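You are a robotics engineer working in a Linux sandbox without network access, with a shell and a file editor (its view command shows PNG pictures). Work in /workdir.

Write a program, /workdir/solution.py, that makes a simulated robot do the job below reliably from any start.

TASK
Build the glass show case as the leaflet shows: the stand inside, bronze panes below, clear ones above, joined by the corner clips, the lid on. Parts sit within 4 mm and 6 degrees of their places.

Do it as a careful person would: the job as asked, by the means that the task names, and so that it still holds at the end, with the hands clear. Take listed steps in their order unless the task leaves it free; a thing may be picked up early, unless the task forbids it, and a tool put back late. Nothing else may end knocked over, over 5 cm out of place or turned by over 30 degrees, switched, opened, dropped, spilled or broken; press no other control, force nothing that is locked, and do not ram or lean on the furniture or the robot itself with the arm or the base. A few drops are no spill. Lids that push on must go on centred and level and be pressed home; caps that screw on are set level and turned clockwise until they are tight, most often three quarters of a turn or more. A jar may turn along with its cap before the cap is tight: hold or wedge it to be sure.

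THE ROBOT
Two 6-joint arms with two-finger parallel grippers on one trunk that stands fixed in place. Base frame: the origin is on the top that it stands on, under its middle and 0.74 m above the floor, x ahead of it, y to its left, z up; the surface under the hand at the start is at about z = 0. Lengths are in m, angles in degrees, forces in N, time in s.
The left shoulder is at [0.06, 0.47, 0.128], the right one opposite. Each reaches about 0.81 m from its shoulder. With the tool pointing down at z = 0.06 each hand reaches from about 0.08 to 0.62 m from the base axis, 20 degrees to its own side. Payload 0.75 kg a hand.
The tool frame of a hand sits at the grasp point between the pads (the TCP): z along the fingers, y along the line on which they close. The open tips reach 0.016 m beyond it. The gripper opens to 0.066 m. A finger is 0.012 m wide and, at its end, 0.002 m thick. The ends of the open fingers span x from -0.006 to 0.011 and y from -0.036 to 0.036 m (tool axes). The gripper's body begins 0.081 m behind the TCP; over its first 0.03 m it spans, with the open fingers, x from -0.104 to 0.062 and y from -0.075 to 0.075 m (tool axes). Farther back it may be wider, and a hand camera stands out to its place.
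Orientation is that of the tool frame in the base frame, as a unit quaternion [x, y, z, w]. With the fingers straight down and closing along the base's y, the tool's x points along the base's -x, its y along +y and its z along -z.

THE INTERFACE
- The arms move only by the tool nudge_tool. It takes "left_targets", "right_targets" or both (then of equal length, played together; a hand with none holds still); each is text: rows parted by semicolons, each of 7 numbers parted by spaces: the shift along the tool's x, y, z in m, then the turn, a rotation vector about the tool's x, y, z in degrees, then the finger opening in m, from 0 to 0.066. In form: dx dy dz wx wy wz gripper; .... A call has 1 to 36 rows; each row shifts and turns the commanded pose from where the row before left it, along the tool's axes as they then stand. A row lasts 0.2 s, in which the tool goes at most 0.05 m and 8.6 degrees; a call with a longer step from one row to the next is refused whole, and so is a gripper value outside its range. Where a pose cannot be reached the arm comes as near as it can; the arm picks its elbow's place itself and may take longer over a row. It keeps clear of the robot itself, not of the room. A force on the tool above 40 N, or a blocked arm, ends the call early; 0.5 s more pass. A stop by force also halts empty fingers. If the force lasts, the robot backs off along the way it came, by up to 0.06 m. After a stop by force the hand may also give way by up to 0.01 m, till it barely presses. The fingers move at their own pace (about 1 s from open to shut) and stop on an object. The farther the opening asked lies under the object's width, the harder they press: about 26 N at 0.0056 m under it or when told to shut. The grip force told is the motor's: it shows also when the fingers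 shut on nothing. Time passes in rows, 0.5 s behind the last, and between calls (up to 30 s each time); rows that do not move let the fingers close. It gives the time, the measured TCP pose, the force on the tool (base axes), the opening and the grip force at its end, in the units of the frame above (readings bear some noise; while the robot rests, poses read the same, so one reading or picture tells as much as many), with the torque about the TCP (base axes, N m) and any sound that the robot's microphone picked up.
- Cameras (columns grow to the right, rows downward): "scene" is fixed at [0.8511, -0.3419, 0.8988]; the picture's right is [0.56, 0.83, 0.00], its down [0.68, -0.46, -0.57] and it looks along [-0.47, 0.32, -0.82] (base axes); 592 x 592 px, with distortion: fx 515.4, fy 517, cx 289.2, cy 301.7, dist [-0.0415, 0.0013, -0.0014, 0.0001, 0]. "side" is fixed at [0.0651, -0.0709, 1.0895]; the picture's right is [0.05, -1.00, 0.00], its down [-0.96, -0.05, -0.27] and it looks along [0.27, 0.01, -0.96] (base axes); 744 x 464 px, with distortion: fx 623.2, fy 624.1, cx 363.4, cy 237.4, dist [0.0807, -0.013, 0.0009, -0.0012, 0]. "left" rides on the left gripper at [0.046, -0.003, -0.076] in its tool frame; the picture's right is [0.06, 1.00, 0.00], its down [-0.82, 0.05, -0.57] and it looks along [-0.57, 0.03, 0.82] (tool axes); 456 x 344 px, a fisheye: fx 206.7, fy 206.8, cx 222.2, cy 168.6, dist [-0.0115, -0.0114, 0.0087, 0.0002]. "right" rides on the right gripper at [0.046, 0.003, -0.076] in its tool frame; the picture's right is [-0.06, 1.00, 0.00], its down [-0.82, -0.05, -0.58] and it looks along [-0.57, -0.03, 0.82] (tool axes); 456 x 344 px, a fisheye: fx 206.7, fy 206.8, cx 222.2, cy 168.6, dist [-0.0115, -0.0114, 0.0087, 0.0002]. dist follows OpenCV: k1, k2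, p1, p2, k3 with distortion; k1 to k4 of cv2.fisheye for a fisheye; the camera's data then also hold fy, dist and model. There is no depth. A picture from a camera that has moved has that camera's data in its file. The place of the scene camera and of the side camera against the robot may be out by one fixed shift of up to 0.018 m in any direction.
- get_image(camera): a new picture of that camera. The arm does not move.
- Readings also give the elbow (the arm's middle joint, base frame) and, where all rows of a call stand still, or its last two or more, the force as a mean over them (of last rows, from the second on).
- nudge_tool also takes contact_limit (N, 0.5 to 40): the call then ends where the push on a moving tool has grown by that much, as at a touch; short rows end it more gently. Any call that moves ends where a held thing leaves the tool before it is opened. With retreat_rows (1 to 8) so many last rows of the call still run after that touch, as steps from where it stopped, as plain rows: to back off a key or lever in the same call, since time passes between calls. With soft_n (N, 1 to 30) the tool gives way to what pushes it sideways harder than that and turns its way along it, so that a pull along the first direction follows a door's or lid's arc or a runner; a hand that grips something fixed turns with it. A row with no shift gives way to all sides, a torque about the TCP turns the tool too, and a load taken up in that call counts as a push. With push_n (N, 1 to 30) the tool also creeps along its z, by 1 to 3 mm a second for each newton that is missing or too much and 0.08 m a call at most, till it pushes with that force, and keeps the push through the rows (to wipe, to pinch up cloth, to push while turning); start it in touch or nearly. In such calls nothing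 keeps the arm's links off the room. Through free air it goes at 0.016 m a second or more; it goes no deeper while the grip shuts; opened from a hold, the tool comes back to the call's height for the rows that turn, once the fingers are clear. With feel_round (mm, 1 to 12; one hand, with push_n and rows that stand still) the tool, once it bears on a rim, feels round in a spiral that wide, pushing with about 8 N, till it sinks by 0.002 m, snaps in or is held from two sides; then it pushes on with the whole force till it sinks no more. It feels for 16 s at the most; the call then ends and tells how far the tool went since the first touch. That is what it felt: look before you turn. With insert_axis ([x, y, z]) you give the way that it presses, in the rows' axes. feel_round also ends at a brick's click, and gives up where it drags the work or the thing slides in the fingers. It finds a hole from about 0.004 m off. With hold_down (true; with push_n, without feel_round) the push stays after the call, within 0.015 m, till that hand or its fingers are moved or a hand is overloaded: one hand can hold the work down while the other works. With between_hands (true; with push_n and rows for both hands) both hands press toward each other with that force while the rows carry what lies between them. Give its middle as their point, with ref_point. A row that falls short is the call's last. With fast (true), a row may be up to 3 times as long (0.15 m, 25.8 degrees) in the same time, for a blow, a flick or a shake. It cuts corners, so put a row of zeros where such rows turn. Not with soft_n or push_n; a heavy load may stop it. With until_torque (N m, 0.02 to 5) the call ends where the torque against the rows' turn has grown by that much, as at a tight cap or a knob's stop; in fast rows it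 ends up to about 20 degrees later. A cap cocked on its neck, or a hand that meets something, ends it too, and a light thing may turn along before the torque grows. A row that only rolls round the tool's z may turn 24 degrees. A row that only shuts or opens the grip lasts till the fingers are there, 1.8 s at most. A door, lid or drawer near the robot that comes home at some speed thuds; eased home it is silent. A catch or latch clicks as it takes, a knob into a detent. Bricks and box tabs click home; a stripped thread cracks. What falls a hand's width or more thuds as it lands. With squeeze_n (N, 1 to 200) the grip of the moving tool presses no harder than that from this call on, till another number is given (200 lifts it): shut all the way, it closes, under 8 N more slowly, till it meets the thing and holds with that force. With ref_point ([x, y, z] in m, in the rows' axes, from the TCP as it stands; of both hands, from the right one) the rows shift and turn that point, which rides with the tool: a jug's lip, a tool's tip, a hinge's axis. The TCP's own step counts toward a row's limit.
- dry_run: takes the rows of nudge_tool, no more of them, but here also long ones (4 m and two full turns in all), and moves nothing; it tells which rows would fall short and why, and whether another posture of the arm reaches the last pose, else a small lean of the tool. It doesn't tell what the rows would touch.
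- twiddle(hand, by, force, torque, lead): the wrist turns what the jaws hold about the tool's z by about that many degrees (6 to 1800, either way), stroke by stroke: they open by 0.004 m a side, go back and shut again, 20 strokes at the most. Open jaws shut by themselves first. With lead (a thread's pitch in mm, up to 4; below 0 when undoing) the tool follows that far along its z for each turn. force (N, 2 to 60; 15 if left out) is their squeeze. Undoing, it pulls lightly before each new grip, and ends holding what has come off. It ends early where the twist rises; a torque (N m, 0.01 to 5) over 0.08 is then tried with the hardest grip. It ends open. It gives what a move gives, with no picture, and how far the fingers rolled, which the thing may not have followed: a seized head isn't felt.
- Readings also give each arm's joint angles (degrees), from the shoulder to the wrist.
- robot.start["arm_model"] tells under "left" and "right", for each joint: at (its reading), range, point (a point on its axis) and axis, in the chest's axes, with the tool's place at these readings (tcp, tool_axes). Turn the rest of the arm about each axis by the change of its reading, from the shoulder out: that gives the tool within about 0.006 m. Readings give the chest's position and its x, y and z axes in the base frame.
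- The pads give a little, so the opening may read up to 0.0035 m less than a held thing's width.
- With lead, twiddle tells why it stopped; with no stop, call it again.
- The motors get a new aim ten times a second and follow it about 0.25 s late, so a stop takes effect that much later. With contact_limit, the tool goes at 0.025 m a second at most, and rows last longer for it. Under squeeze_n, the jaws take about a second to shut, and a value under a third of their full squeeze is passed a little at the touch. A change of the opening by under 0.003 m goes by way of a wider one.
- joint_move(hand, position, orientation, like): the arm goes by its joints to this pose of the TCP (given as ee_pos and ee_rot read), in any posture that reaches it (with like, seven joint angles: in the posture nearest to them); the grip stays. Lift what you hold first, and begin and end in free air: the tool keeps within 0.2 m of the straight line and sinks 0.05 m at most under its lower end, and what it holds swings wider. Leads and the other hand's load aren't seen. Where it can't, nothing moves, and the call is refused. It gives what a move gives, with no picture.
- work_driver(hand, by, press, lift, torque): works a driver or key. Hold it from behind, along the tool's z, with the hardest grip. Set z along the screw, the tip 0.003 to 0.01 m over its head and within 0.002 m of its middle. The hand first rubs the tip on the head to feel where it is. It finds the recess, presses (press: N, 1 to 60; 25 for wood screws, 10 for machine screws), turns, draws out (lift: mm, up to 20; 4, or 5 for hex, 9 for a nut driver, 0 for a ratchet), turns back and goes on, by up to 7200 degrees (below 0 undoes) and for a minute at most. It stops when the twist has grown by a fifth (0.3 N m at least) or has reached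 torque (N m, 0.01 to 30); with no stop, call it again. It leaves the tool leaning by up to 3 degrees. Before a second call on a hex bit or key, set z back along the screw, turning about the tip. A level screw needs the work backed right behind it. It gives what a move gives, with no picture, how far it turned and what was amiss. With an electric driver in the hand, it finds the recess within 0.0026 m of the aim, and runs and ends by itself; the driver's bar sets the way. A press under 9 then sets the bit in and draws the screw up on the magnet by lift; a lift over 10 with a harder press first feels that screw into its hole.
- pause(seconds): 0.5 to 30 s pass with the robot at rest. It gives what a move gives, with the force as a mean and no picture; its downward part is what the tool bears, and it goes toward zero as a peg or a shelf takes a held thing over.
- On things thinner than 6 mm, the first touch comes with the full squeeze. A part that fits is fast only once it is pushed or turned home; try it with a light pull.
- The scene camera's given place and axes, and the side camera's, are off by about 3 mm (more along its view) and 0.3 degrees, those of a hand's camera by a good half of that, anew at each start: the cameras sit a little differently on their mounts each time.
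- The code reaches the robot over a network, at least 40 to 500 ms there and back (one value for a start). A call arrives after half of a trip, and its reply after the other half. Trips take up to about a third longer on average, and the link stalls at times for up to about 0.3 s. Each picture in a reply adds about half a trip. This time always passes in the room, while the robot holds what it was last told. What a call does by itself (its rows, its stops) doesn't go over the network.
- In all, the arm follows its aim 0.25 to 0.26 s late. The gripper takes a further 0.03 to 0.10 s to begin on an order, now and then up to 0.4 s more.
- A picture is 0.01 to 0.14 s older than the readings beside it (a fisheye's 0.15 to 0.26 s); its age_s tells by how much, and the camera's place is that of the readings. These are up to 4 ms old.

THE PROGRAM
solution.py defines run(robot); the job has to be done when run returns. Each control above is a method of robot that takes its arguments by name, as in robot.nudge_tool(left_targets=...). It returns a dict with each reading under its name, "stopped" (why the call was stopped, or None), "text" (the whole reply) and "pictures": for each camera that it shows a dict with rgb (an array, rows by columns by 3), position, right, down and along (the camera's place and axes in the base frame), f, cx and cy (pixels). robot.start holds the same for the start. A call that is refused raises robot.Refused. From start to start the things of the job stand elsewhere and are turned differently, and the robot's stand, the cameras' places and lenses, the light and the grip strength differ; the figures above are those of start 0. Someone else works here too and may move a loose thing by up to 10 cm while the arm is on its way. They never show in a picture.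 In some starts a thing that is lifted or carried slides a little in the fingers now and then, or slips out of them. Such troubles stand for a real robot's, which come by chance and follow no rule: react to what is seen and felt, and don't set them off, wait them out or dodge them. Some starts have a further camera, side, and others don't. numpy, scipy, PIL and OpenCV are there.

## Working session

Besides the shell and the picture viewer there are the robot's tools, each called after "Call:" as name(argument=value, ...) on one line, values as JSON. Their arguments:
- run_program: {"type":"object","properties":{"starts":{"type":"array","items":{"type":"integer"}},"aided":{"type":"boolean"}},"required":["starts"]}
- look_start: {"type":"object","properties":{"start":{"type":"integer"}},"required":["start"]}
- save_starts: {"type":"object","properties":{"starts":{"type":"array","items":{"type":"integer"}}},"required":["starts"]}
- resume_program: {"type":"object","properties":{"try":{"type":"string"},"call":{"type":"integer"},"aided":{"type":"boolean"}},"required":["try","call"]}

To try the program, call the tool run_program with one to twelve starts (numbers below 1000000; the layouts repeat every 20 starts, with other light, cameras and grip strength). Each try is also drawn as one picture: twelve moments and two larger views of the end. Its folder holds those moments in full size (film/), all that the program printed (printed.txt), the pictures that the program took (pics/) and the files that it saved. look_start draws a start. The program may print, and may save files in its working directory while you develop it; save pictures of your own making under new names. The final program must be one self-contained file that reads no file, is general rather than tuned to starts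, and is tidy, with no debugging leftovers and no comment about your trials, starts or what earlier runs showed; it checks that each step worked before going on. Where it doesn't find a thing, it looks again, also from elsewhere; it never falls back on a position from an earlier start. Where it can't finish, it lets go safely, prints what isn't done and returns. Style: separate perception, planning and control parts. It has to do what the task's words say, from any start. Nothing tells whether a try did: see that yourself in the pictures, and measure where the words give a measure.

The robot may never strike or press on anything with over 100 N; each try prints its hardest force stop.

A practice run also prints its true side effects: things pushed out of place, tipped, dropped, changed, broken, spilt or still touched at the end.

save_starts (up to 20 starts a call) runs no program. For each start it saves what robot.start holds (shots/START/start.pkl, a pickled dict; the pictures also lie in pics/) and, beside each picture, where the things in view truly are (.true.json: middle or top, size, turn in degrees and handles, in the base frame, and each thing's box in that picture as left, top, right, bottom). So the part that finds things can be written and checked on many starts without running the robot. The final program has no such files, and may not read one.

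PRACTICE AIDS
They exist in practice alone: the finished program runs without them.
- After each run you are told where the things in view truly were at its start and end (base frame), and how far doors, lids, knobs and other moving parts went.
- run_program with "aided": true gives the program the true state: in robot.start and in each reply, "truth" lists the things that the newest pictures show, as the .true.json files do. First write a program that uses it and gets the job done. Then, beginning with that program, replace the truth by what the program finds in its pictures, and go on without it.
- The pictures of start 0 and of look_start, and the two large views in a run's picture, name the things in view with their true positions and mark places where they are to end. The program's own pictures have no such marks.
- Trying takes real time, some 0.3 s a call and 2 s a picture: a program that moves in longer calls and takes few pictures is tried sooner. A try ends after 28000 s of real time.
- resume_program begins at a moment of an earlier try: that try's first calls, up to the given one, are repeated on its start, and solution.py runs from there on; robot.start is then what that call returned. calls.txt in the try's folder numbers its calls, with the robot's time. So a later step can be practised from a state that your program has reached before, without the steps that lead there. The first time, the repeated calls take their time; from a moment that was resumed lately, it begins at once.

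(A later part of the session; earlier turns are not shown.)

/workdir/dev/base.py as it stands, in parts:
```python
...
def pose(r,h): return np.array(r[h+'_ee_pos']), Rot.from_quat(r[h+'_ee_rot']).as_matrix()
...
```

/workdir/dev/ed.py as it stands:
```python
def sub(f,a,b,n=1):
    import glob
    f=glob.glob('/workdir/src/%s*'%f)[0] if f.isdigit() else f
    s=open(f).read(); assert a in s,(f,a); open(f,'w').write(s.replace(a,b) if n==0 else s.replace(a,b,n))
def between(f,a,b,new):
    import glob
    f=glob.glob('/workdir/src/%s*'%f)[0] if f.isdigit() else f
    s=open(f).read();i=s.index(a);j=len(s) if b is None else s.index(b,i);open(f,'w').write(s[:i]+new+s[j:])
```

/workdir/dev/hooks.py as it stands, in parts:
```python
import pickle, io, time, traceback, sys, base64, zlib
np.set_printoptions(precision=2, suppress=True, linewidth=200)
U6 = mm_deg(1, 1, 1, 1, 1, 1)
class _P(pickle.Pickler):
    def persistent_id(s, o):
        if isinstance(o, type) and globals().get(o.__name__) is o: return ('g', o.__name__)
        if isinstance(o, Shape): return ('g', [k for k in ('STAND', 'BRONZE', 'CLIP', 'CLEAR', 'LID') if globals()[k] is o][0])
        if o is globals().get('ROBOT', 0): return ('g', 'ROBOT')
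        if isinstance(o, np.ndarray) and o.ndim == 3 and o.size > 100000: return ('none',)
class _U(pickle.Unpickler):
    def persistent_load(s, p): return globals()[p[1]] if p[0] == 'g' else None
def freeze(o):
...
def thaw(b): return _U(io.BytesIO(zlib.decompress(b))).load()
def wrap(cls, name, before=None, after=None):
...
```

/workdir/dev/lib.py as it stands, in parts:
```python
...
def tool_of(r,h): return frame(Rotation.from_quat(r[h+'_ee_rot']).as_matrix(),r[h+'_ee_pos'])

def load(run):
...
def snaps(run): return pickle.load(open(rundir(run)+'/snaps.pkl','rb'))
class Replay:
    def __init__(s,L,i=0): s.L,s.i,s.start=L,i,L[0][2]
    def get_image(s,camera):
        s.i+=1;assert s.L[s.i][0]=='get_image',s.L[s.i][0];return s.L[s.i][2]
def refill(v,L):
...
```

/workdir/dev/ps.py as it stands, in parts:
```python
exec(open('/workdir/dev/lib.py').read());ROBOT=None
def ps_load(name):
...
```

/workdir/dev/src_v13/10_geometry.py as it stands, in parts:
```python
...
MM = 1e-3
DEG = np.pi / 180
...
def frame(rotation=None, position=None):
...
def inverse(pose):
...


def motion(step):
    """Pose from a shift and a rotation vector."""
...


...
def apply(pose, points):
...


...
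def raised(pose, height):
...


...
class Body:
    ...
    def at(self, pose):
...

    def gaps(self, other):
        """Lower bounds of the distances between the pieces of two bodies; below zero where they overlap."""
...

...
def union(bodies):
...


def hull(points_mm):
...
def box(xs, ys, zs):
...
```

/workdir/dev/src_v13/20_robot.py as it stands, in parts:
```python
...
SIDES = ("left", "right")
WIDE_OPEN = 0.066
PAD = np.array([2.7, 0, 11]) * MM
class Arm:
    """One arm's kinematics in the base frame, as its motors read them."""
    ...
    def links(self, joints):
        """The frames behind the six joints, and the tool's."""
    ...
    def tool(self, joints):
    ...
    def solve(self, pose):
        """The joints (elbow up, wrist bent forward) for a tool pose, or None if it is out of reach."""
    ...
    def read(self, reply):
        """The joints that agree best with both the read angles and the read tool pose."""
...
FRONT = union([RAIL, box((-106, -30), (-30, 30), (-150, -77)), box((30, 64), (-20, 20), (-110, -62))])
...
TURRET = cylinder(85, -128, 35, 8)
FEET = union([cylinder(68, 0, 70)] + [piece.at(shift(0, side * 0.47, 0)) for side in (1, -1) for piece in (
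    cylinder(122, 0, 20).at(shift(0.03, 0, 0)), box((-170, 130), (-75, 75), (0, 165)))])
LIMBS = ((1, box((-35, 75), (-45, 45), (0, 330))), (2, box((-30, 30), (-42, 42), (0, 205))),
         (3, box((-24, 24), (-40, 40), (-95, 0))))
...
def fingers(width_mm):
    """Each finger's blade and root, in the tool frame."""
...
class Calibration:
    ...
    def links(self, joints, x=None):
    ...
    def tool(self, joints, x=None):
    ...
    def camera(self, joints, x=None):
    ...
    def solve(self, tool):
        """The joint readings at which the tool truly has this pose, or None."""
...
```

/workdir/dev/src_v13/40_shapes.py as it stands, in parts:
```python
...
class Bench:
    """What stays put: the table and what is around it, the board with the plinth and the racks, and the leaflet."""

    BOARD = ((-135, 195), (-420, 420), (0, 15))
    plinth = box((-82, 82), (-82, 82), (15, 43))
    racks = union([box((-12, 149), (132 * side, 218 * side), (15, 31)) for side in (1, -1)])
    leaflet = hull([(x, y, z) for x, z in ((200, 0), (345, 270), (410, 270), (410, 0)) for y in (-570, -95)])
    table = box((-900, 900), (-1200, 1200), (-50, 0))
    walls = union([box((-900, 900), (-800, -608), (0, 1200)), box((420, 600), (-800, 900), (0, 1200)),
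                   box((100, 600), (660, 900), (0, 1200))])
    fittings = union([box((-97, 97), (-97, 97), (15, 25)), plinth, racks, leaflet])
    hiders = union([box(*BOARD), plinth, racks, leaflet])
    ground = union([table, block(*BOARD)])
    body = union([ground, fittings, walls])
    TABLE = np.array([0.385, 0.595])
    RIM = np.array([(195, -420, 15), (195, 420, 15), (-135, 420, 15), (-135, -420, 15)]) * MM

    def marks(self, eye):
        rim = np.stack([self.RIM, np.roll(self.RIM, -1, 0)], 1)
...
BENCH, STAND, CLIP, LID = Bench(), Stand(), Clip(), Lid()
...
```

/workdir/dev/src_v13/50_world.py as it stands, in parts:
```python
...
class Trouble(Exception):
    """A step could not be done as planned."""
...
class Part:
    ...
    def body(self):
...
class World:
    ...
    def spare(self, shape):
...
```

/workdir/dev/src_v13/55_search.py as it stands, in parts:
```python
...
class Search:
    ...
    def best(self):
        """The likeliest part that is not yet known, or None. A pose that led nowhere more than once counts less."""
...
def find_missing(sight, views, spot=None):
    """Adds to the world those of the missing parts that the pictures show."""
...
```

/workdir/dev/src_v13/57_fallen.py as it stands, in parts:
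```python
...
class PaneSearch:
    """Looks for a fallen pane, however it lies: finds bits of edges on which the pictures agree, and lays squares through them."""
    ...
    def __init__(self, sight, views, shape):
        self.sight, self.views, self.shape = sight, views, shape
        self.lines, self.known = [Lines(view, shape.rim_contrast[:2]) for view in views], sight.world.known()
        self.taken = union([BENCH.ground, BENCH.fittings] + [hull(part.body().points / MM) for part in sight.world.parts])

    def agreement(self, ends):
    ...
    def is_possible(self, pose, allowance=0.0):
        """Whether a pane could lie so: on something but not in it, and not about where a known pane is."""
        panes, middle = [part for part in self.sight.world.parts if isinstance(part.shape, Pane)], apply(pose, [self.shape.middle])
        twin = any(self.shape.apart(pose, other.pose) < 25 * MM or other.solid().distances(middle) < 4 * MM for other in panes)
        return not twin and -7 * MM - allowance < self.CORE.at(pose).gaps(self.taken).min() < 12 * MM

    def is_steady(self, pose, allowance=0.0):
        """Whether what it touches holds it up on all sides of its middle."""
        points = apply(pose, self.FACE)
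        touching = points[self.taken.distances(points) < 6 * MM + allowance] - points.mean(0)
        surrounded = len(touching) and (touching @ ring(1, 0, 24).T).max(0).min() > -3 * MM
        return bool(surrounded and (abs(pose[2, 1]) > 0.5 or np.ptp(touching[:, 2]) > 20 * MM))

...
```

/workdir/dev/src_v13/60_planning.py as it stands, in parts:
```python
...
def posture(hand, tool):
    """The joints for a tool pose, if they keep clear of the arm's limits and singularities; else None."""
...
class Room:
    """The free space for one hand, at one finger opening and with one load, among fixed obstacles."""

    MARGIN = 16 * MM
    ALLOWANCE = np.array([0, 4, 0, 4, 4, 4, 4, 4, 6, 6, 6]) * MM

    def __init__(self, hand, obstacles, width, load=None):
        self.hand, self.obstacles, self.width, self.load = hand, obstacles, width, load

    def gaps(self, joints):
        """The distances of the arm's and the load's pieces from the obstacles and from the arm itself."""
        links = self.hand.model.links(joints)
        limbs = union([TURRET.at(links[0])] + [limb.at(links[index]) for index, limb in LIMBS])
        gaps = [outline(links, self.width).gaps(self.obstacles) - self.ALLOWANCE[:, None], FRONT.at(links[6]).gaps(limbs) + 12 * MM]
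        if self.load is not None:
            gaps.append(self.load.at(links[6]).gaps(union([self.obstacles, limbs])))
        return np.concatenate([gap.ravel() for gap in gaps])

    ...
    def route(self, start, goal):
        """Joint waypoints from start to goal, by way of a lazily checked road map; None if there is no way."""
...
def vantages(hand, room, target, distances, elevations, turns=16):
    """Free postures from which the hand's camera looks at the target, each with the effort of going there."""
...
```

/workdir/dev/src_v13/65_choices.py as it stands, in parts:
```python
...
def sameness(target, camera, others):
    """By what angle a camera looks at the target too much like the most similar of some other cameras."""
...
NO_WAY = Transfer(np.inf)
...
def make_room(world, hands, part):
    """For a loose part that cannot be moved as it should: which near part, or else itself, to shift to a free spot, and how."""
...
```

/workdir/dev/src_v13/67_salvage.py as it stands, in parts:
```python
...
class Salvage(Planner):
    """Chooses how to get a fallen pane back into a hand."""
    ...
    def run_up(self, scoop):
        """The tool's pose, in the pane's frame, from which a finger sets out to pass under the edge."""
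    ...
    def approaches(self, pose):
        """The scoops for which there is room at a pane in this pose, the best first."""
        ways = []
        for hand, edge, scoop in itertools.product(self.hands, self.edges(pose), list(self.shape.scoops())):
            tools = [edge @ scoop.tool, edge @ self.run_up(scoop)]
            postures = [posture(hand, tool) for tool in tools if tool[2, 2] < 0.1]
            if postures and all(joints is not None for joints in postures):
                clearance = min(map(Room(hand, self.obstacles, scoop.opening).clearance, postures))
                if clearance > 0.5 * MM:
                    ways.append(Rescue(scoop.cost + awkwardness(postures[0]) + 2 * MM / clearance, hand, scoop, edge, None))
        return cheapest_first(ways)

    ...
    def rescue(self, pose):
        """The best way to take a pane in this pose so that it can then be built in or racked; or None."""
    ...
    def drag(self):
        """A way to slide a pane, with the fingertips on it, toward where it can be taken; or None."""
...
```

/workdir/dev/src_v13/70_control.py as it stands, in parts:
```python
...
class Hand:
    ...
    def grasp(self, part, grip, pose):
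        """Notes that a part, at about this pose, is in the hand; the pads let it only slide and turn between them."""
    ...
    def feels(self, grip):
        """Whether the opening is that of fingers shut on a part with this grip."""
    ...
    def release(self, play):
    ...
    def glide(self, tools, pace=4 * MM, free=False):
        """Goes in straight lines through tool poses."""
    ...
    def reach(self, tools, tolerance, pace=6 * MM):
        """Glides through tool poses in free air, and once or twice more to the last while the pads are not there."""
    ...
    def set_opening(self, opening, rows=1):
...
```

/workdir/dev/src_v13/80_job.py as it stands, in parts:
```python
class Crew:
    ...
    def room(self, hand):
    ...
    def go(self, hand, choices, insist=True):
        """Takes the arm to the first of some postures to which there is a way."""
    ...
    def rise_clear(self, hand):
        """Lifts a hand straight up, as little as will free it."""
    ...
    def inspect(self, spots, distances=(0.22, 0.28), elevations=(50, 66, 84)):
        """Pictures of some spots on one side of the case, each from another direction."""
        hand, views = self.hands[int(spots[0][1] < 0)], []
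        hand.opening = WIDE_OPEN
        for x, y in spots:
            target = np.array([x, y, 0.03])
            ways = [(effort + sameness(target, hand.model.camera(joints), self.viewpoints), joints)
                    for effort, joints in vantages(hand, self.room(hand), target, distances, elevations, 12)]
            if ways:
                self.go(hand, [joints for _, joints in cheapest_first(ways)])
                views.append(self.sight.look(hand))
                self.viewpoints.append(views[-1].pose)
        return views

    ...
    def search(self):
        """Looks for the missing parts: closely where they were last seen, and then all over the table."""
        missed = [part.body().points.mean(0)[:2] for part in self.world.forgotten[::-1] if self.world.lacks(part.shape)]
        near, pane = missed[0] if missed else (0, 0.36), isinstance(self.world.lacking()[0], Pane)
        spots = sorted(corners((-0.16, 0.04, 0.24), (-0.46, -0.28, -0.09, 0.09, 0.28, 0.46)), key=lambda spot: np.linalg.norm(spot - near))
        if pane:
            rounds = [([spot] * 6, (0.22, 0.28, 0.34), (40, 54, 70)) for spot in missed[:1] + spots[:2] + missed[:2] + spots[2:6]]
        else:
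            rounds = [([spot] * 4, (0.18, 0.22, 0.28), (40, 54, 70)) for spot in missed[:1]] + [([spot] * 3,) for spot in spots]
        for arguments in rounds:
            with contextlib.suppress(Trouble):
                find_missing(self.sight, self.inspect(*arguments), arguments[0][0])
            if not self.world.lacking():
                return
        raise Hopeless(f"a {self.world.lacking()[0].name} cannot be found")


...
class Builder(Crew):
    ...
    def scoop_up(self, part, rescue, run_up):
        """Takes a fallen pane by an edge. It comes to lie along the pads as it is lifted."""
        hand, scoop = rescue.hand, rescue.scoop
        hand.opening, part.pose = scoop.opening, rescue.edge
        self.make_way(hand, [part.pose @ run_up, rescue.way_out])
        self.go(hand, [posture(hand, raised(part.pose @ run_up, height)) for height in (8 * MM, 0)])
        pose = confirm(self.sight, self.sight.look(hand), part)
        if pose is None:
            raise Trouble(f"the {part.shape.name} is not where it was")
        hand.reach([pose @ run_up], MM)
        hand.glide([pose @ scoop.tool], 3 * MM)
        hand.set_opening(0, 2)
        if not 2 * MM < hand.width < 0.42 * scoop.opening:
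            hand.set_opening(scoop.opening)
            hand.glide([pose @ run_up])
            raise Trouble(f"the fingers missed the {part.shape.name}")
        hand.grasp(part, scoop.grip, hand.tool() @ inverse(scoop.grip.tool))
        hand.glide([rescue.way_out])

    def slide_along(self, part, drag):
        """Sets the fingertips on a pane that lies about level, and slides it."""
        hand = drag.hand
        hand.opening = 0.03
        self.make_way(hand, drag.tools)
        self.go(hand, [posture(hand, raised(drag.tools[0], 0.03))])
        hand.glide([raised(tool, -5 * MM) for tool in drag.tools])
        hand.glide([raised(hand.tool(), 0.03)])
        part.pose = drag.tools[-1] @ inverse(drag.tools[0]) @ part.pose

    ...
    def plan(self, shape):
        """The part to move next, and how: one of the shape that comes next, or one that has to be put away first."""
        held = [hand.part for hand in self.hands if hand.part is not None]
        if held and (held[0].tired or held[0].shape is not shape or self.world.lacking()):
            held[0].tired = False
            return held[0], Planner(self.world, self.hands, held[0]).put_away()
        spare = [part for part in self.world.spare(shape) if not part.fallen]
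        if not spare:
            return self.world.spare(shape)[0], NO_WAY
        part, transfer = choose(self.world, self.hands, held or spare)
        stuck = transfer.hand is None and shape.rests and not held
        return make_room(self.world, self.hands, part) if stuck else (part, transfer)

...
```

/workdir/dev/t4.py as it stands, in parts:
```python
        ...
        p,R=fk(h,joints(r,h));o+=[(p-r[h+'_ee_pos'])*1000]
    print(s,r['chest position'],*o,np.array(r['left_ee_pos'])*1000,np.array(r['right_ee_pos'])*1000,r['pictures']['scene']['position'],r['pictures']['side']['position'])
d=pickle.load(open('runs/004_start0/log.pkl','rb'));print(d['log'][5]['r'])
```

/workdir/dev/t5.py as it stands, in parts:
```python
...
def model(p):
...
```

```bash
cd /workdir; cat > dev/t38.py <<'E'
exec(open('/workdir/dev/lib.py').read());ROBOT=None
L=pickle.load(open('runs/028_start535/log.pkl','rb'))
np.set_printoptions(suppress=True,precision=3,linewidth=160)
for i in range(399,406):
    n,k,r,t=L[i]
    if n=='get_image': continue
    print(i,n,[(a,len(b.split(';')) if isinstance(b,str) else b) for a,b in k.items()]);print('  ',r['right_joint angles'],r['right_ee_pos'],r['text'][:300].replace('\n',' | '))
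S=snaps('28:535')
for tag,i,b in S:
    if tag=='salvage':
        s,p=thaw(b);sal=Salvage(s.world,s.hands,p);w=sal.rescue(p.pose);h=w.hand
        goal=posture(h,raised(w.edge@sal.run_up(w.scoop),8*MM));print(np.degrees(h.joints),np.degrees(goal))
        h.opening=w.scoop.opening;p.pose=w.edge
        print(np.degrees(s.room(h).route(h.joints,goal)))
    if tag=='search' and i>400:
        s,=thaw(b);h=s.hands[1];print(np.degrees(h.joints),h.tool()[:3,3],s.room(h).gaps(h.joints).min())
E
python3 dev/t38.py; sed -n 1,110p src/20_robot.py
```

```text
399 nudge_tool [('right_targets', 16)]
   [29.2, -1.1, 0.0, 99.0, 9.9, 93.9, -123.0] [0.314, -0.2888, 0.1951] clock: 764.3 | left_ee_pos: [0.2675, 0.4509, 0.2054] | left_ee_rot: [0.042, 0.996, -0.002, 0.081] | left_force: [0.3, 0.5, -1.6] | left_torque: [-0.03, -0.04, 0.02] | left_width: 0.0285 | left_finger_force: 0.0 | left_joint angles: [5.6, -35.0, 0.0, 126.1, -0.3, 79.7, 0.7] | left_elbow: [-0.0664, 0.4832, 0.4079] | ri
401 nudge_tool [('right_targets', 27)]
   [-14.2, -20.3, 0.0, 146.4, 26.6, 85.1, -32.1] [0.1821, -0.409, 0.0997] clock: 787.5 | left_ee_pos: [0.2673, 0.4511, 0.2058] | left_ee_rot: [0.042, 0.996, -0.002, 0.082] | left_force: [0.3, -0.3, 0.0] | left_torque: [0.01, 0.02, 0.04] | left_width: 0.0285 | left_finger_force: 0.1 | left_joint angles: [5.5, -35.2, 0.0, 126.1, -0.3, 79.8, 0.7] | left_elbow: [-0.0619, 0.4816, 0.4081] | righ
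402 joint_move [('hand', 1), ('position', [0.18294742938959885, -0.4085532979853451, 0.10144232782901255]), ('like', [-14.26899249555063, -20.8539265472152, 0.0, 146.23105655199305, 26.82435599448621, 85.27279265357829, -32.1361762244342]), ('orientation', [-0.06711638507567468, 0.9391086043539258, 0.30155721946182973, -0.15044488516810806])]
   [-14.2, -20.3, 0.0, 146.4, 26.6, 85.1, -32.1] [0.182, -0.4089, 0.0995] clock: 788.3 | left_ee_pos: [0.2673, 0.4511, 0.2058] | left_ee_rot: [0.042, 0.996, -0.002, 0.082] | left_force: [0.0, 0.0, 0.7] | left_torque: [-0.03, -0.01, 0.02] | left_width: 0.0285 | left_finger_force: 0.1 | left_joint angles: [5.5, -35.2, 0.0, 126.1, -0.4, 79.8, 0.7] | left_elbow: [-0.0619, 0.4816, 0.4081] | rig
403 nudge_tool [('right_targets', 25)]
   [-13.9, -29.6, 0.0, 134.4, 27.2, 103.1, -20.6] [0.1841, -0.409, 0.1859] clock: 793.9 | left_ee_pos: [0.2673, 0.4511, 0.2059] | left_ee_rot: [0.042, 0.996, -0.002, 0.082] | left_force: [0.5, 0.5, 0.1] | left_torque: [0.03, 0.01, 0.02] | left_width: 0.0285 | left_finger_force: 0.1 | left_joint angles: [5.5, -35.2, 0.0, 126.1, -0.4, 79.8, 0.7] | left_elbow: [-0.0619, 0.4816, 0.4081] | right
404 nudge_tool [('right_targets', 6)]
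   [-13.8, -30.2, 0.0, 132.2, 27.6, 105.6, -19.1] [0.1841, -0.4087, 0.199] clock: 822.4 | left_ee_pos: [0.2675, 0.4511, 0.2062] | left_ee_rot: [0.042, 0.996, -0.001, 0.083] | left_force: [-0.3, 0.0, -0.4] | left_torque: [-0.01, 0.01, 0.02] | left_width: 0.0285 | left_finger_force: 0.0 | left_joint angles: [5.5, -35.3, 0.0, 126.1, -0.4, 79.8, 0.7] | left_elbow: [-0.0646, 0.4823, 0.405] | rig
405 nudge_tool [('right_targets', 12)]
   [5.1, -35.0, 0.0, 125.4, -0.1, 79.7, 0.0] [0.2703, -0.4513, 0.2094] clock: 825.6 | left_ee_pos: [0.2675, 0.4511, 0.2062] | left_ee_rot: [0.042, 0.996, -0.001, 0.083] | left_force: [0.2, 0.3, -1.0] | left_torque: [0.0, 0.0, 0.02] | left_width: 0.0285 | left_finger_force: 0.0 | left_joint angles: [5.5, -35.3, 0.0, 126.1, -0.4, 79.8, 0.7] | left_elbow: [-0.0646, 0.4823, 0.405] | right_e
[  29.185   -1.105   99.043    9.923   93.945 -123.004] [-14.706 -13.739 149.325  27.11   77.886 -37.051]
[[-14.674 -20.623 145.294  26.275  87.117 -31.167]
 [-14.706 -13.739 149.325  27.11   77.886 -37.051]]
[-13.873 -29.597 134.373  27.192 103.077 -20.598] [-0.063 -0.353  0.194] -0.035787942230589946
# ======================================================================================
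# The robot: kinematics, outline and calibration
# ======================================================================================

SIDES = ("left", "right")
WIDE_OPEN = 0.066
PAD = np.array([2.7, 0, 11]) * MM


class Arm:
    """One arm's kinematics in the base frame, as its motors read them."""

    AXES = (EZ, EY, EY, EZ, EY, EZ)
    LEVERS = np.array([(0, 0, 0), (0, 0, 0), (0.05955, 0, 0.3), (0, 0, 0.3), (0, 0, 0), (0, 0, 0)])
    HAND = 0.1998
    LOW = np.radians([-175, -104, 13, -175, -105, -175])
    HIGH = np.radians([175, 70, 178, 175, 126, 175])
    MASSES = ((1, 0.8, (0.042, 0, 0.21)), (2, 0.75, (0, 0, 0.165)), (5, 0.9, (-0.008, 0, 0.09)))

    def __init__(self, side, start):
        self.side = side
        self.shoulder = np.round(start["chest position"], 3) + start["arm_model"][side]["point"][1]
        self.signs = np.array([-1, 1, 1, -1, 1, -1]) if side == "left" else np.ones(6)

    def links(self, joints):
        """The frames behind the six joints, and the tool's."""
        poses = [frame(None, self.shoulder)]
        for axis, angle, lever in zip(self.AXES, joints, self.LEVERS):
            poses.append(poses[-1] @ frame(rot(axis, angle), lever))
        return np.array(poses[1:] + [poses[-1] @ shift(0, 0, self.HAND)])

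    def tool(self, joints):
        return self.links(joints)[-1]

    def axes(self, links):
        return np.einsum("nij,nj->ni", links[:6, :3, :3], self.AXES)

    def jacobian(self, joints):
        links = self.links(joints)
        axes = self.axes(links)
        return np.r_[np.cross(axes, links[6, :3, 3] - links[:6, :3, 3]).T, axes.T]

    def weight(self, joints):
        """The torque of the arm's own weight on each joint."""
        links = self.links(joints)
        axes, torque = self.axes(links), np.zeros(6)
        for link, mass, centre in self.MASSES:
            lever = (apply(links[link], centre) - links[:6, :3, 3]) * (np.arange(6) <= link)[:, None]
            torque += 9.81 * mass * (axes[:, 1] * lever[:, 0] - axes[:, 0] * lever[:, 1])
        return torque

    def solve(self, pose):
        """The joints (elbow up, wrist bent forward) for a tool pose, or None if it is out of reach."""
        wrist = pose[:3, 3] - pose[:3, 2] * self.HAND - self.shoulder
        upper, fore = np.linalg.norm(self.LEVERS[2:4], axis=1)
        kink = np.arctan2(self.LEVERS[2, 0], self.LEVERS[2, 2])
        cosine = (wrist @ wrist - upper ** 2 - fore ** 2) / (2 * upper * fore)
        if abs(cosine) >= 1:
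            return None
        bend = np.arccos(cosine)
        waist = np.arctan2(wrist[1], wrist[0])
        lean = np.arctan2(np.hypot(*wrist[:2]), wrist[2]) - np.arctan2(fore * np.sin(bend), upper + fore * cosine)
        rest = (rot(EZ, waist) @ rot(EY, lean + bend)).T @ pose[:3, :3]
        joints = np.array([waist, lean - kink, bend + kink, np.arctan2(rest[1, 2], rest[0, 2]),
                           np.arccos(np.clip(rest[2, 2], -1, 1)), np.arctan2(rest[2, 1], -rest[2, 0])])
        return joints if (joints > self.LOW).all() and (joints < self.HIGH).all() else None

    def read(self, reply):
        """The joints that agree best with both the read angles and the read tool pose."""
        joints = np.radians(np.delete(reply[self.side + "_joint angles"], 2)) * self.signs
        pose = frame(Rotation.from_quat(reply[self.side + "_ee_rot"]).as_matrix(), reply[self.side + "_ee_pos"])
        trust = 1 / np.repeat([0.08 * MM, 0.06 * DEG], 3)
        rows = np.r_[self.jacobian(joints) * trust[:, None], np.eye(6) / (0.04 * DEG)]
        misses = np.r_[offset(self.tool(joints), pose) * trust, np.zeros(6)]
        return joints + np.linalg.lstsq(rows, misses, rcond=None)[0]


FINGER = union([
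    hull([(x, y, 16.5) for x in (-2, 8) for y in (0, 2.3)] + [(x, y, -47) for x in (-24.5, 21) for y in (5, 29)]),
    hull([(x, y, z) for x, z in ((24, -43), (31, -47), (31, -57), (24, -81), (-30, -81), (-25, -47)) for y in (3, 31)])])
RAIL = box((-36, 30), (-75, 75), (-135, -79))
FRONT = union([RAIL, box((-106, -30), (-30, 30), (-150, -77)), box((30, 64), (-20, 20), (-110, -62))])
PALM = union([FRONT, box((-40, 40), (-40, 40), (-225, -135))])
TRUNK = cylinder(40, 0, 900, 8)
TURRET = cylinder(85, -128, 35, 8)
FEET = union([cylinder(68, 0, 70)] + [piece.at(shift(0, side * 0.47, 0)) for side in (1, -1) for piece in (
    cylinder(122, 0, 20).at(shift(0.03, 0, 0)), box((-170, 130), (-75, 75), (0, 165)))])
LIMBS = ((1, box((-35, 75), (-45, 45), (0, 330))), (2, box((-30, 30), (-42, 42), (0, 205))),
         (3, box((-24, 24), (-40, 40), (-95, 0))))


@functools.lru_cache(maxsize=None)
def fingers(width_mm):
    """Each finger's blade and root, in the tool frame."""
    return union([FINGER.at(np.diag([1.0, side, 1, 1]) @ shift(0, width_mm * MM / 2, 0)) for side in (1, -1)])


def outline(links, width):
    """The moving body of an arm."""
    hand = union([fingers(round(width / MM)), PALM]).at(links[6])
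    return union([hand] + [limb.at(links[index]) for index, limb in LIMBS])


Forecast = collections.namedtuple("Forecast", "pose spread slopes")


class Calibration:
    """Where an arm truly is, in the case frame, when its motors read given angles.

    The unknowns are the pose of its foot, each joint's offset and give under weight, and its camera's seat.
```

```bash
cd /workdir; cat > dev/t38.py <<'E'
import pickle,glob,numpy as np
L=pickle.load(open('runs/028_start535/log.pkl','rb'))
print([l for l in L[401][2]['text'].split('\n') if 'reach' in l or 'row' in l])
print([l for l in L[403][2]['text'].split('\n') if 'reach' in l or 'row' in l])
for d in sorted(glob.glob('runs/02[678]*')):
    L=pickle.load(open(d+'/log.pkl','rb'))
    J=np.array([r[s+'_joint angles'] for n,k,r,t in L if 'left_joint angles' in r for s in ('left','right')])
    print(d[5:],J[J[:,3].argmax()],[ [l[:200] for l in r['text'].split('\n') if 'reach' in l] for n,k,r,t in L if 'out of reach' in r.get('text','')][:2])
E
python3 dev/t38.py
```

```text
["right hand out of reach, approached as far as the arm can: row 25 (row 25: the arm would meet the robot's body; short by 0.012 m and 1.0 degrees)"]
[]
026_start352 [  88.    -9.4    0.   141.4 -105.    40.7  -49.7] []
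026_start462 [ -1.  -30.2   0.  148.4  59.4  65.6  -2. ] []
026_start470 [ 22.2 -25.8   0.  154.3   1.2  49.6 -40.8] [["left hand out of reach, approached as far as the arm can: row 6 (row 6: the arm would meet the robot's body; short by 0.004 m and 0.0 degrees)"], ["left hand out of reach, approached as far as the arm can: row 35 (row 35: the arm would meet the robot's body; short by 0.005 m and 2.0 degrees)"]]
026_start480 [  92.7    1.1    0.   141.7 -114.6   60.8 -121.4] []
026_start481 [  -5.3  -11.3    0.   161.2  111.    25.9 -136.1] []
026_start484 [  82.    -9.2    0.   151.6 -145.8   32.2 -103.7] []
026_start486 [-12.1  -9.7   0.  144.5  46.2  41.4 -88.6] []
026_start488 [  81.2   -7.4    0.   151.6 -147.3   34.6  -99.8] []
026_start489 [  80.5   -9.3    0.   151.1 -144.4   32.5 -100.9] []
026_start493 [  9.8 -35.6   0.  142.4  43.5  67.9  17.1] []
026_start494 [ 79.5 -15.1   0.  145.8 -81.4  63.5 -97.9] []
026_start497 [  7.5 -22.7   0.  156.   39.7  33.3 -77.3] []
027_start503 [ 102.6    8.9    0.   140.9  -98.6   54.7 -117.6] []
027_start505 [  6.6 -22.2   0.  132.5  44.7  71.    9.4] []
027_start507 [  81.1   -7.7    0.   151.  -148.5   33.7 -103. ] []
027_start509 [  80.8   -8.8    0.   151.3 -144.8   32.9 -100.2] []
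027_start511 [ 10.1 -36.4   0.  141.7  44.2  68.   19.2] []
027_start513 [  7.7 -39.4   0.  146.   59.   67.7   8.9] [["left hand out of reach, approached as far as the arm can: row 26 (row 26: the arm would meet the robot's body; short by 0.006 m and 0.0 degrees)"]]
027_start514 [ 88.5 -40.2   0.  140.8 -36.4  78.2 -15.6] []
027_start515 [105.   -5.2   0.  145.4 -83.   79.  -61.1] []
027_start516 [ 35.9 -33.6   0.  142.4  52.   45.4  26.9] []
027_start518 [ 20.2 -58.4   0.  153.1  50.6  65.   25.9] []
027_start519 [106.5 -33.9   0.  142.3 -58.3  61.4  -9.4] []
027_start524 [ 43.   -6.1   0.  157.9  98.2  47.2 108.3] []
028_start530 [  81.8   -9.1    0.   151.6 -144.9   32.5 -101.5] []
028_start531 [  9.  -36.6   0.  141.9  44.5  68.3  18.4] []
028_start533 [  83.4   -7.8    0.   151.1 -148.6   31.7 -104. ] []
028_start535 [  83.6   -6.3    0.   150.4 -153.1   33.9 -102.6] [["right hand out of reach, approached as far as the arm can: row 25 (row 25: the arm would meet the robot's body; short by 0.012 m and 1.0 degrees)"]]
028_start537 [  82.4   -7.     0.   150.8 -148.9   33.6 -104. ] []
028_start538 [103.2  -5.2   0.  144.  -67.1  72.  -74.3] []
028_start539 [ 79.1 -19.2   0.  143.3 -74.   52.1 -78.4] []
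028_start543 [ 63.3 -19.    0.  140.8 -82.9  50.  -77.4] []
028_start545 [  7.2 -21.9   0.  133.   45.1  69.8   9.1] []
028_start547 [ -8.  -43.9   0.  147.4  53.2  83.6   3.6] [["left hand out of reach, approached as far as the arm can: row 12 (row 12: the arm would meet the robot's body; short by 0.015 m and 1.0 degrees)"]]
028_start551 [100.  -26.6   0.  159.9 -80.3  51.1  33.2] []
028_start556 [  83.7   -7.1    0.   150.9 -146.8   32.4 -101.9] []
```

```bash
cd /workdir; cat > dev/t39.py <<'E'
exec(open('/workdir/dev/lib.py').read());ROBOT=None
import re
np.set_printoptions(suppress=True,precision=0,linewidth=200)
ev=[];ok=[]
for d in sorted(glob.glob('runs/02[0-8]*')):
    if not os.path.exists(d+'/log.pkl'): continue
    L=pickle.load(open(d+'/log.pkl','rb'));arms={s:Arm(s,L[0][2]) for s in SIDES};last=L[0][2]
    for i,(n,k,r,t) in enumerate(L):
        if n=='nudge_tool':
            side='left' if 'left_targets' in k else 'right';arm=arms[side]
            m=re.search(r"out of reach.*?\(row (\d+): (.*?); short by ([\d.]+) m",r['text'])
            P=tool_of(last,side);poses=[]
            rows=np.array([[float(x) for x in row.split()] for row in k[side+'_targets'].split(';')])
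            if m:
                for row in rows[:int(m[1])]: P=P@motion(row[:6]*np.repeat([1,DEG],3))
                ev.append((d[5:],i,side,m[2],float(m[3]),arm.solve(P),arm))
            elif 'out of reach' not in r['text']:
                j=arm.read(r)
                if np.linalg.norm((arm.tool(j)[:3,3]-arm.shoulder)[:2])<.22: ok.append((j,arm))
        if 'left_ee_pos' in r: last=r
pickle.dump(([e[:6]+(e[6].shoulder,) for e in ev],[(j,a.shoulder) for j,a in ok]),open('dev/selfhit.pkl','wb'))
for d,i,side,why,short,j,arm in ev:
    if j is None: print(d,i,why,short);continue
    l=arm.links(j);limbs=[TURRET.at(l[0])]+[limb.at(l[k]) for k,limb in LIMBS]
    print(d,i,why[-16:],short,np.degrees(j),(l[6,:3,3]-arm.shoulder)/MM,'front',np.array([FRONT.at(l[6]).gaps(b).min() for b in limbs])/MM,'fing %.0f'%(fingers(40).at(l[6]).gaps(limbs[0]).min()/MM),'feet %.0f'%(union([FRONT,fingers(40)]).at(l[6]).gaps(FEET).min()/MM))
print(len(ok))
E
python3 dev/t39.py
```

```text
026_start470 343 the robot's body 0.004 [-23. -24. 155.  -1.  48.  41.] [148. -65. -97.] front [ 18.  12. 105.  35.] fing 26 feet -4
026_start470 354 the robot's body 0.005 [ -20.  -29.  153.   -3.   55. -136.] [146. -61. -78.] front [-8. -5. 78. 30.] fing 23 feet -7
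027_start513 307 the robot's body 0.006 [-121.   18.   77.   29.   89.  -92.] [-144. -426.   69.] front [273. 214.  21.  26.] fing 297 feet 108
028_start535 401 the robot's body 0.012 [-14. -18. 147.  27.  83. -34.] [122.  62. -40.] front [ 4.  5. 37. 26.] fing 29 feet 13
028_start547 29 the robot's body 0.015 [-110.  -28.  147.   14.  104.   81.] [ 30. -57.   6.] front [13.  5.  9. 19.] fing -29 feet -33
606
```

```bash
cd /workdir; cat > dev/t40.py <<'E'
exec(open('/workdir/dev/lib.py').read());ROBOT=None
np.set_printoptions(suppress=True,precision=0,linewidth=200)
ev,ok=pickle.load(open('dev/selfhit.pkl','rb'))
def A(sh):
    a=Arm.__new__(Arm);a.shoulder=sh;return a
def g(j,sh):
    l=A(sh).links(j);T=TURRET.at(l[0]);F=union([FRONT,fingers(40)]).at(l[6])
    return np.array([F.gaps(FEET).min(),FRONT.at(l[6]).gaps(T).min(),fingers(40).at(l[6]).gaps(T).min(),FRONT.at(l[6]).gaps(LIMBS[0][1].at(l[1])).min()])/MM
G=np.array([g(*o) for o in ok])
for k in range(4): print(k,np.sort(G[:,k])[:40])
for e in ev: print(e[0],g(e[5],e[6]))
E
python3 dev/t40.py
```

```text
0 [-21.  -3.   4.   5.   5.   5.   6.  10.  12.  12.  13.  13.  13.  13.  14.  15.  17.  17.  17.  17.  18.  18.  20.  20.  20.  21.  22.  22.  23.  24.  24.  25.  26.  26.  26.  27.  27.  29.  29.
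  29.]
1 [11. 12. 12. 12. 12. 12. 12. 14. 15. 18. 18. 19. 19. 19. 20. 20. 21. 22. 22. 22. 23. 23. 23. 24. 24. 25. 26. 27. 27. 28. 29. 30. 30. 31. 36. 39. 40. 40. 40. 41.]
2 [ 9. 19. 20. 26. 26. 27. 29. 30. 31. 31. 31. 31. 34. 34. 35. 35. 35. 36. 38. 38. 39. 39. 39. 40. 41. 41. 42. 43. 43. 43. 44. 45. 45. 48. 50. 51. 51. 52. 52. 53.]
3 [10. 11. 11. 12. 15. 19. 19. 23. 23. 23. 24. 24. 24. 24. 25. 25. 25. 25. 27. 28. 28. 29. 31. 32. 32. 32. 34. 36. 36. 38. 46. 49. 49. 50. 50. 51. 52. 52. 52. 53.]
026_start470 [-4. 18. 26. 12.]
026_start470 [-7. -8. 23. -5.]
027_start513 [108. 273. 297. 214.]
028_start535 [13.  4. 29.  5.]
028_start547 [-33.  13. -29.   5.]
```

```bash
cd /workdir; grep -n "RACK_SLOTS" -A2 src/40_shapes.py; grep -n "def gaps" -A16 src/10_geometry.py; grep -n "def distances" -A8 src/10_geometry.py;  grep -n "^def box" -B1 -A12 src/10_geometry.py; grep -v "judged\|meas " runs/028_start547/trace.txt | sed -n 12,30p | cut -c1-200; python3 - <<'E'
import pickle
E
```

```text
310:RACK_SLOTS = [(shape, shift((5 + 42 * index) * MM, side * 175 * MM, BOARD_TOP) @ turn(EZ, np.pi / 2))
311-              for shape, side in ((BRONZE, 1), (CLEAR, -1)) for index in range(4)]
312-
126:    def gaps(self, other):
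127-        """Lower bounds of the distances between the pieces of two bodies; below zero where they overlap."""
128-        return np.maximum(self.beyond_faces(other), other.beyond_faces(self).T)
129-
130-    def beyond_faces(self, other):
131-        nearest = np.minimum.reduceat(self.planes[:, :3] @ other.points.T, other.first_points, axis=1)
132-        return np.maximum.reduceat(nearest + self.planes[:, 3:], self.first_planes, axis=0)
133-
134-    def distances(self, points):
135-        """Lower bounds of how far points are from the body."""
136-        return np.maximum.reduceat(points @ self.planes[:, :3].T + self.planes[:, 3], self.first_planes, axis=1).min(1)
137-
138-    def hides(self, eye, points, grown=0.0):
139-        """Which lines of sight from the eye pass through the body before they reach their points."""
140-        start = self.planes[:, :3] @ eye + self.planes[:, 3] - grown
141-        rate = (points - eye) @ self.planes[:, :3].T + 1e-13
142-        hit = -start / rate
134:    def distances(self, points):
135-        """Lower bounds of how far points are from the body."""
136-        return np.maximum.reduceat(points @ self.planes[:, :3].T + self.planes[:, 3], self.first_planes, axis=1).min(1)
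137-
138-    def hides(self, eye, points, grown=0.0):
139-        """Which lines of sight from the eye pass through the body before they reach their points."""
140-        start = self.planes[:, :3] @ eye + self.planes[:, 3] - grown
141-        rate = (points - eye) @ self.planes[:, :3].T + 1e-13
142-        hit = -start / rate
157-
158:def box(xs, ys, zs):
159-    return hull(corners(xs, ys, zs))
160-
161-
162-def block(xs, ys, zs):
163-    """A box with further planes that touch its upper edges, so that the gaps to slanting things are told more exactly."""
164-    plain = box(xs, ys, zs)
165-    normals = np.array([rot(EZ, k * np.pi / 2) @ rot(EY, -slant * DEG) @ EX for k in range(4) for slant in (10, 22, 35, 50, 68)])
166-    planes = np.r_[plain.planes, np.c_[normals, -(normals @ plain.points.T).max(1)]]
167-    return Body(plain.points, planes, np.array([[8, len(planes)]]))
168-
169-
170-def cylinder(radius, low, high, count=12):
22 EXPLORED lid 57.8 -390.8 15.0 | stand 177.7 212.3 15.3 | clip 70.6 285.8 31.1 | clip -1.3 365.8 31.3 | clip 101.0 346.0 30.9
22 recover
22 search
23    moved l 11 off -0.2 -1.0 -0.2 -0.1 0.0 0.1 
25    moved l 20 off 0.8 -1.1 1.3 0.0 -0.0 -0.1 
27    moved l 12 off 0.7 -0.6 0.1 0.2 -0.1 -0.1 
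30 TROUBLE the left arm: out of reach
31    moved l 9 off 0.3 0.3 0.9 0.1 -0.3 0.2 
33    moved l 10 off 1.3 0.6 0.1 -0.1 0.0 -0.0 
35    moved l 22 off 0.9 0.9 0.6 -0.1 -0.1 0.0 
36 FETCH stand left from 177.7 212.3 15.3 rest 0 lean 15 t 266
37    moved l 28 off -0.2 1.3 1.2 -0.1 0.1 -0.2 
39    moved l 6 off 0.3 0.3 -0.3 -0.0 0.1 -0.1 
41    moved l 5 off 0.1 -0.8 -3.5 0.1 0.4 0.2 
42    hold 0.6 -0.5 -1.5 0.8 0.5 0.0
42 DELIVER left to 0.0 0.0 27.0 final cost 0.1 lean 15
42 insert
42 DROPPLAN ('clear pane', (0,), 'lid')
44    moved l 41 off 0.2 0.1 -2.6 0.1 0.1 0.1 
```

View /workdir/runs/028_start530/film.png

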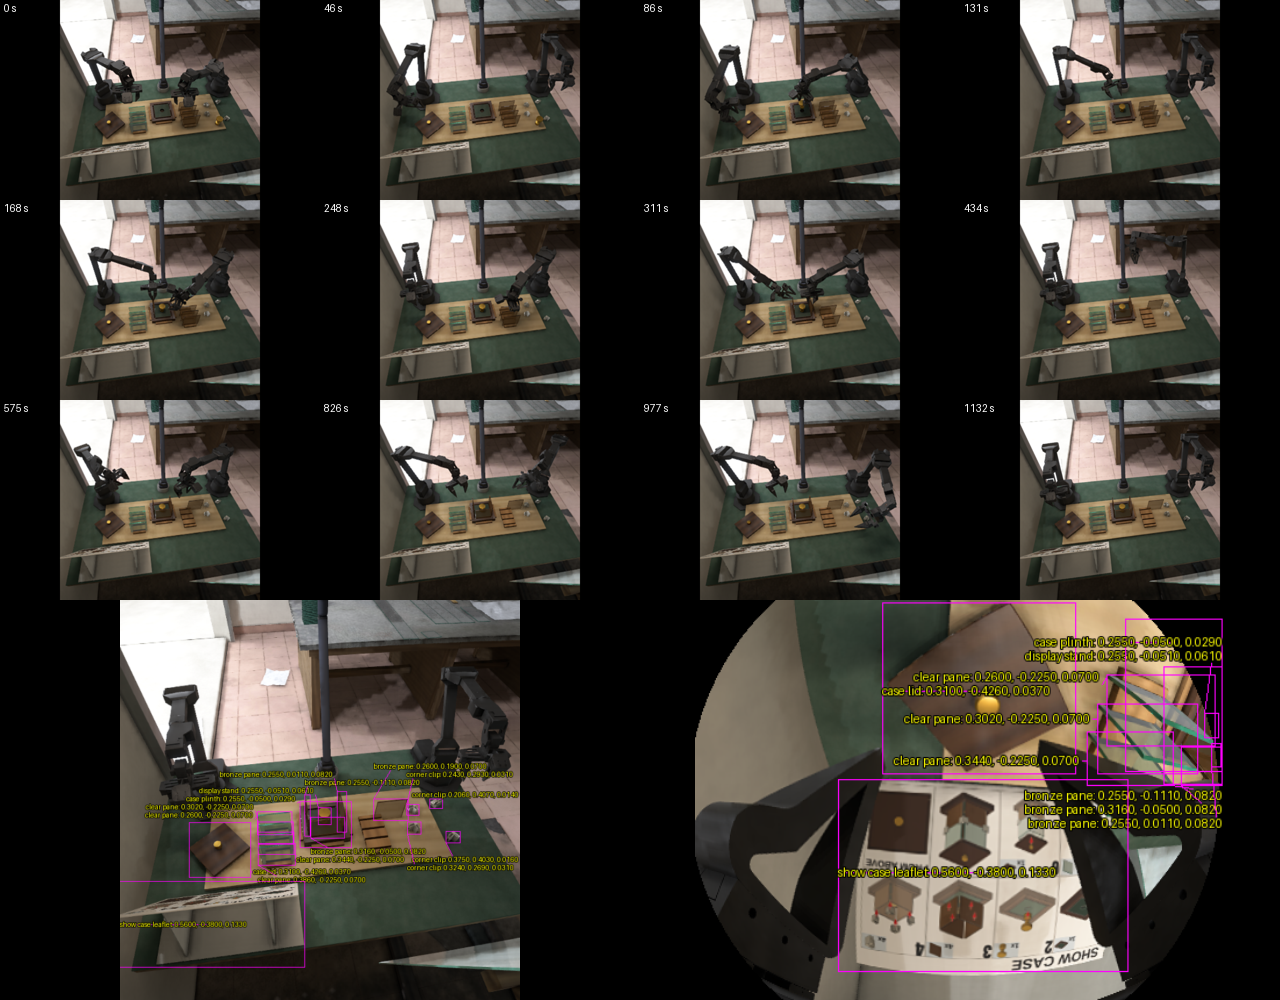

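```bash
cd /workdir; cat > /tmp/e.py <<'E'
exec(open('dev/ed.py').read())
sub('40','''    leaflet = hull(''','''    slotted = union([box(span, (132 * side, 218 * side), (0, 31))
                     for span in ((-12, 2), (8, 44), (50, 86), (92, 128), (134, 149)) for side in (1, -1)])
    leaflet = hull(''')
sub('40','''    fittings = union([box((-97, 97), (-97, 97), (15, 25)), plinth, racks, leaflet])''','''    foot = box((-97, 97), (-97, 97), (0, 25))
    fittings = union([foot, plinth, racks, leaflet])''')
sub('57','''        self.taken = union([BENCH.ground, BENCH.fittings] + [hull(part.body().points / MM) for part in sight.world.parts])
''','''        parts = [hull(part.body().points / MM) for part in sight.world.parts]
        self.taken = union([BENCH.ground, BENCH.foot, BENCH.plinth, BENCH.slotted] + parts)
''')
sub('57','np.ptp(touching[:, 2]) > 20 * MM','np.ptp(touching[:, 2]) > 15 * MM')
sub('57','''        return not twin and -7 * MM - allowance < self.CORE.at(pose).gaps(self.taken).min() < 12 * MM''',
'''        core = self.CORE.at(pose)
        return not twin and core.gaps(BENCH.leaflet) > 0 and -7 * MM - allowance < core.gaps(self.taken).min() < 12 * MM''')
sub('60','''    ALLOWANCE = np.array([0, 4, 0, 4, 4, 4, 4, 4, 6, 6, 6]) * MM
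''','''    ALLOWANCE = np.array([0, 4, 0, 4, 4, 4, 4, 4, 6, 6, 6]) * MM
    OWN_ALLOWANCE = np.array([4, 2, -12, -12]) * MM
''')
sub('60','''        gaps = [outline(links, self.width).gaps(self.obstacles) - self.ALLOWANCE[:, None], FRONT.at(links[6]).gaps(limbs) + 12 * MM]
''','''        gaps = [outline(links, self.width).gaps(self.obstacles) - self.ALLOWANCE[:, None],
                self.front.at(links[6]).gaps(limbs) - self.OWN_ALLOWANCE]
''')
sub('60','''        self.hand, self.obstacles, self.width, self.load = hand, obstacles, width, load
''','''        self.hand, self.obstacles, self.width, self.load = hand, obstacles, width, load
        self.front = union([fingers(round(width / MM)), FRONT])
''')
sub('80','''        hand.opening = WIDE_OPEN
        for x, y in spots:
            target = np.array([x, y, 0.03])
            ways = [(effort + sameness(target, hand.model.camera(joints), self.viewpoints), joints)
                    for effort, joints in vantages(hand, self.room(hand), target, distances, elevations, 12)]
            if ways:
                self.go(''','''        for x, y in spots:
            target = np.array([x, y, 0.03])
            with contextlib.suppress(Trouble):
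                self.rise_clear(hand)
                hand.opening = WIDE_OPEN
                ways = [(effort + sameness(target, hand.model.camera(joints), self.viewpoints), joints)
                        for effort, joints in vantages(hand, self.room(hand), target, distances, elevations, 12)]
                self.go(''')
sub('80','''            with contextlib.suppress(Trouble):
                find_missing(self.sight, self.inspect(*arguments), arguments[0][0])
''','''            find_missing(self.sight, self.inspect(*arguments), arguments[0][0])
''')
between('80','''        hand.set_opening(0, 2)
        if not 2 * MM''','    def slide_along(','''        hand.set_opening(0, 2)
        if hand.width > 2 * MM:
            hand.grasp(part, scoop.grip, hand.tool() @ inverse(scoop.grip.tool))
            hand.glide([rescue.way_out])
            if hand.feels(scoop.grip):
                return
            hand.glide([pose @ scoop.tool])
        hand.release(scoop.opening - hand.width)
        hand.glide([pose @ run_up])
        raise Trouble(f"the fingers did not get the {part.shape.name} as they should")

''')
sub('67','''                clearance = min(map(Room(hand, self.obstacles, scoop.opening).clearance, postures))
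                if clearance > 0.5 * MM:''','''                clearance = min(map(Room(hand, self.obstacles, scoop.opening).clearance, postures))
                if clearance > 0.5 * MM and jaws(scoop.opening).at(tools[0]).gaps(self.obstacles).min() > 0:''')
sub('20','''def outline(links, width):''','''@functools.lru_cache(maxsize=None)
def jaws(width):
    """The space between the fingertips, in the tool frame."""
    return box((-2, 8), np.array([-0.5, 0.5]) * width / MM, (0, 14))


def outline(links, width):''')
sub('80','''        if not spare:
            return self.world.spare(shape)[0], NO_WAY
''','''        if not spare:
            return make_room(self.world, self.hands, self.world.spare(shape)[0])
''')
E
python3 /tmp/e.py; cat > dev/t41.py <<'E'
exec(open('/workdir/dev/lib.py').read());ROBOT=None
run,tag,*idx=sys.argv[1:];L=load(run)
for t,i,b in snaps(run):
    if t==tag and (not idx or str(i) in idx):
        t0=time.time()
        if tag=='panesearch':
            sight,views,shape,spot=thaw(b);[refill(v,L) for v in views]
            p,m=PaneSearch(sight,views,shape).best(spot)
            print(i,spot,None if p is None else (apply(p.pose,shape.middle)/MM).round(),m)
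        else:
            s,p=thaw(b);sal=Salvage(s.world,s.hands,p);r=sal.rescue(p.pose);d=None if r else sal.drag()
            print(i,'rescue %s %.1f slant %.0f'%(r.hand.side,r.cost,r.scoop.opening/MM-18) if r else 'drag' if d else 'NONE',(apply(r.edge@r.scoop.tool,PAD)/MM).round() if r else '','%.0f s'%(time.time()-t0))
            if not r and not d:
                q,w=make_room(s.world,s.hands,p);print('  room',q.shape.name,(q.pose[:3,3]/MM).round(),w.hand and (w.goal[:3,3]/MM).round())
E
(python3 dev/t41.py 28:530 panesearch 197 209 233 293 305; python3 dev/t41.py 28:545 salvage;python3 dev/t41.py 28:535 salvage) > /tmp/a.txt 2>&1 & (python3 dev/t41.py 28:543 salvage 69 287; python3 dev/t41.py 28:556 salvage; python3 dev/t41.py 28:538 salvage;python3 dev/t41.py 28:551 salvage) 2>&1; wait; cat /tmp/a.txt
```

```text
69 rescue right 0.9 slant 0 [-38.  -9. 137.] 8 s
287 NONE  21 s
  room clip [ 51. 366.  31.] [113. 470.  16.]
102 rescue left 4.4 slant 40 [-142.  248.   29.] 6 s
226 rescue left 2.9 slant 30 [-116.  141.   44.] 7 s
143 rescue right 1.2 slant 0 [ 66.  26. 137.] 6 s
204 rescue left 5.0 slant 40 [  8. 119.  45.] 5 s
71 rescue left 2.9 slant 40 [-39. 125.  49.] 6 s
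178 rescue right 1.2 slant 0 [ 58.  26. 136.] 5 s
197 [-0.07  0.06] None 0.47
209 [-0.16  0.09] None 0.47
233 [-0.07  0.06] None 0.47
293 [0.04 0.28] [  5. 240.  69.] 0.6659244894463587
305 [0.1  0.16] [  5. 241.  68.] 0.6557916685980739
70 rescue left 2.3 slant 15 [ 36. 112. 113.] 5 s
400 rescue right 4.5 slant 40 [ -70. -326.   44.] 4 s
```

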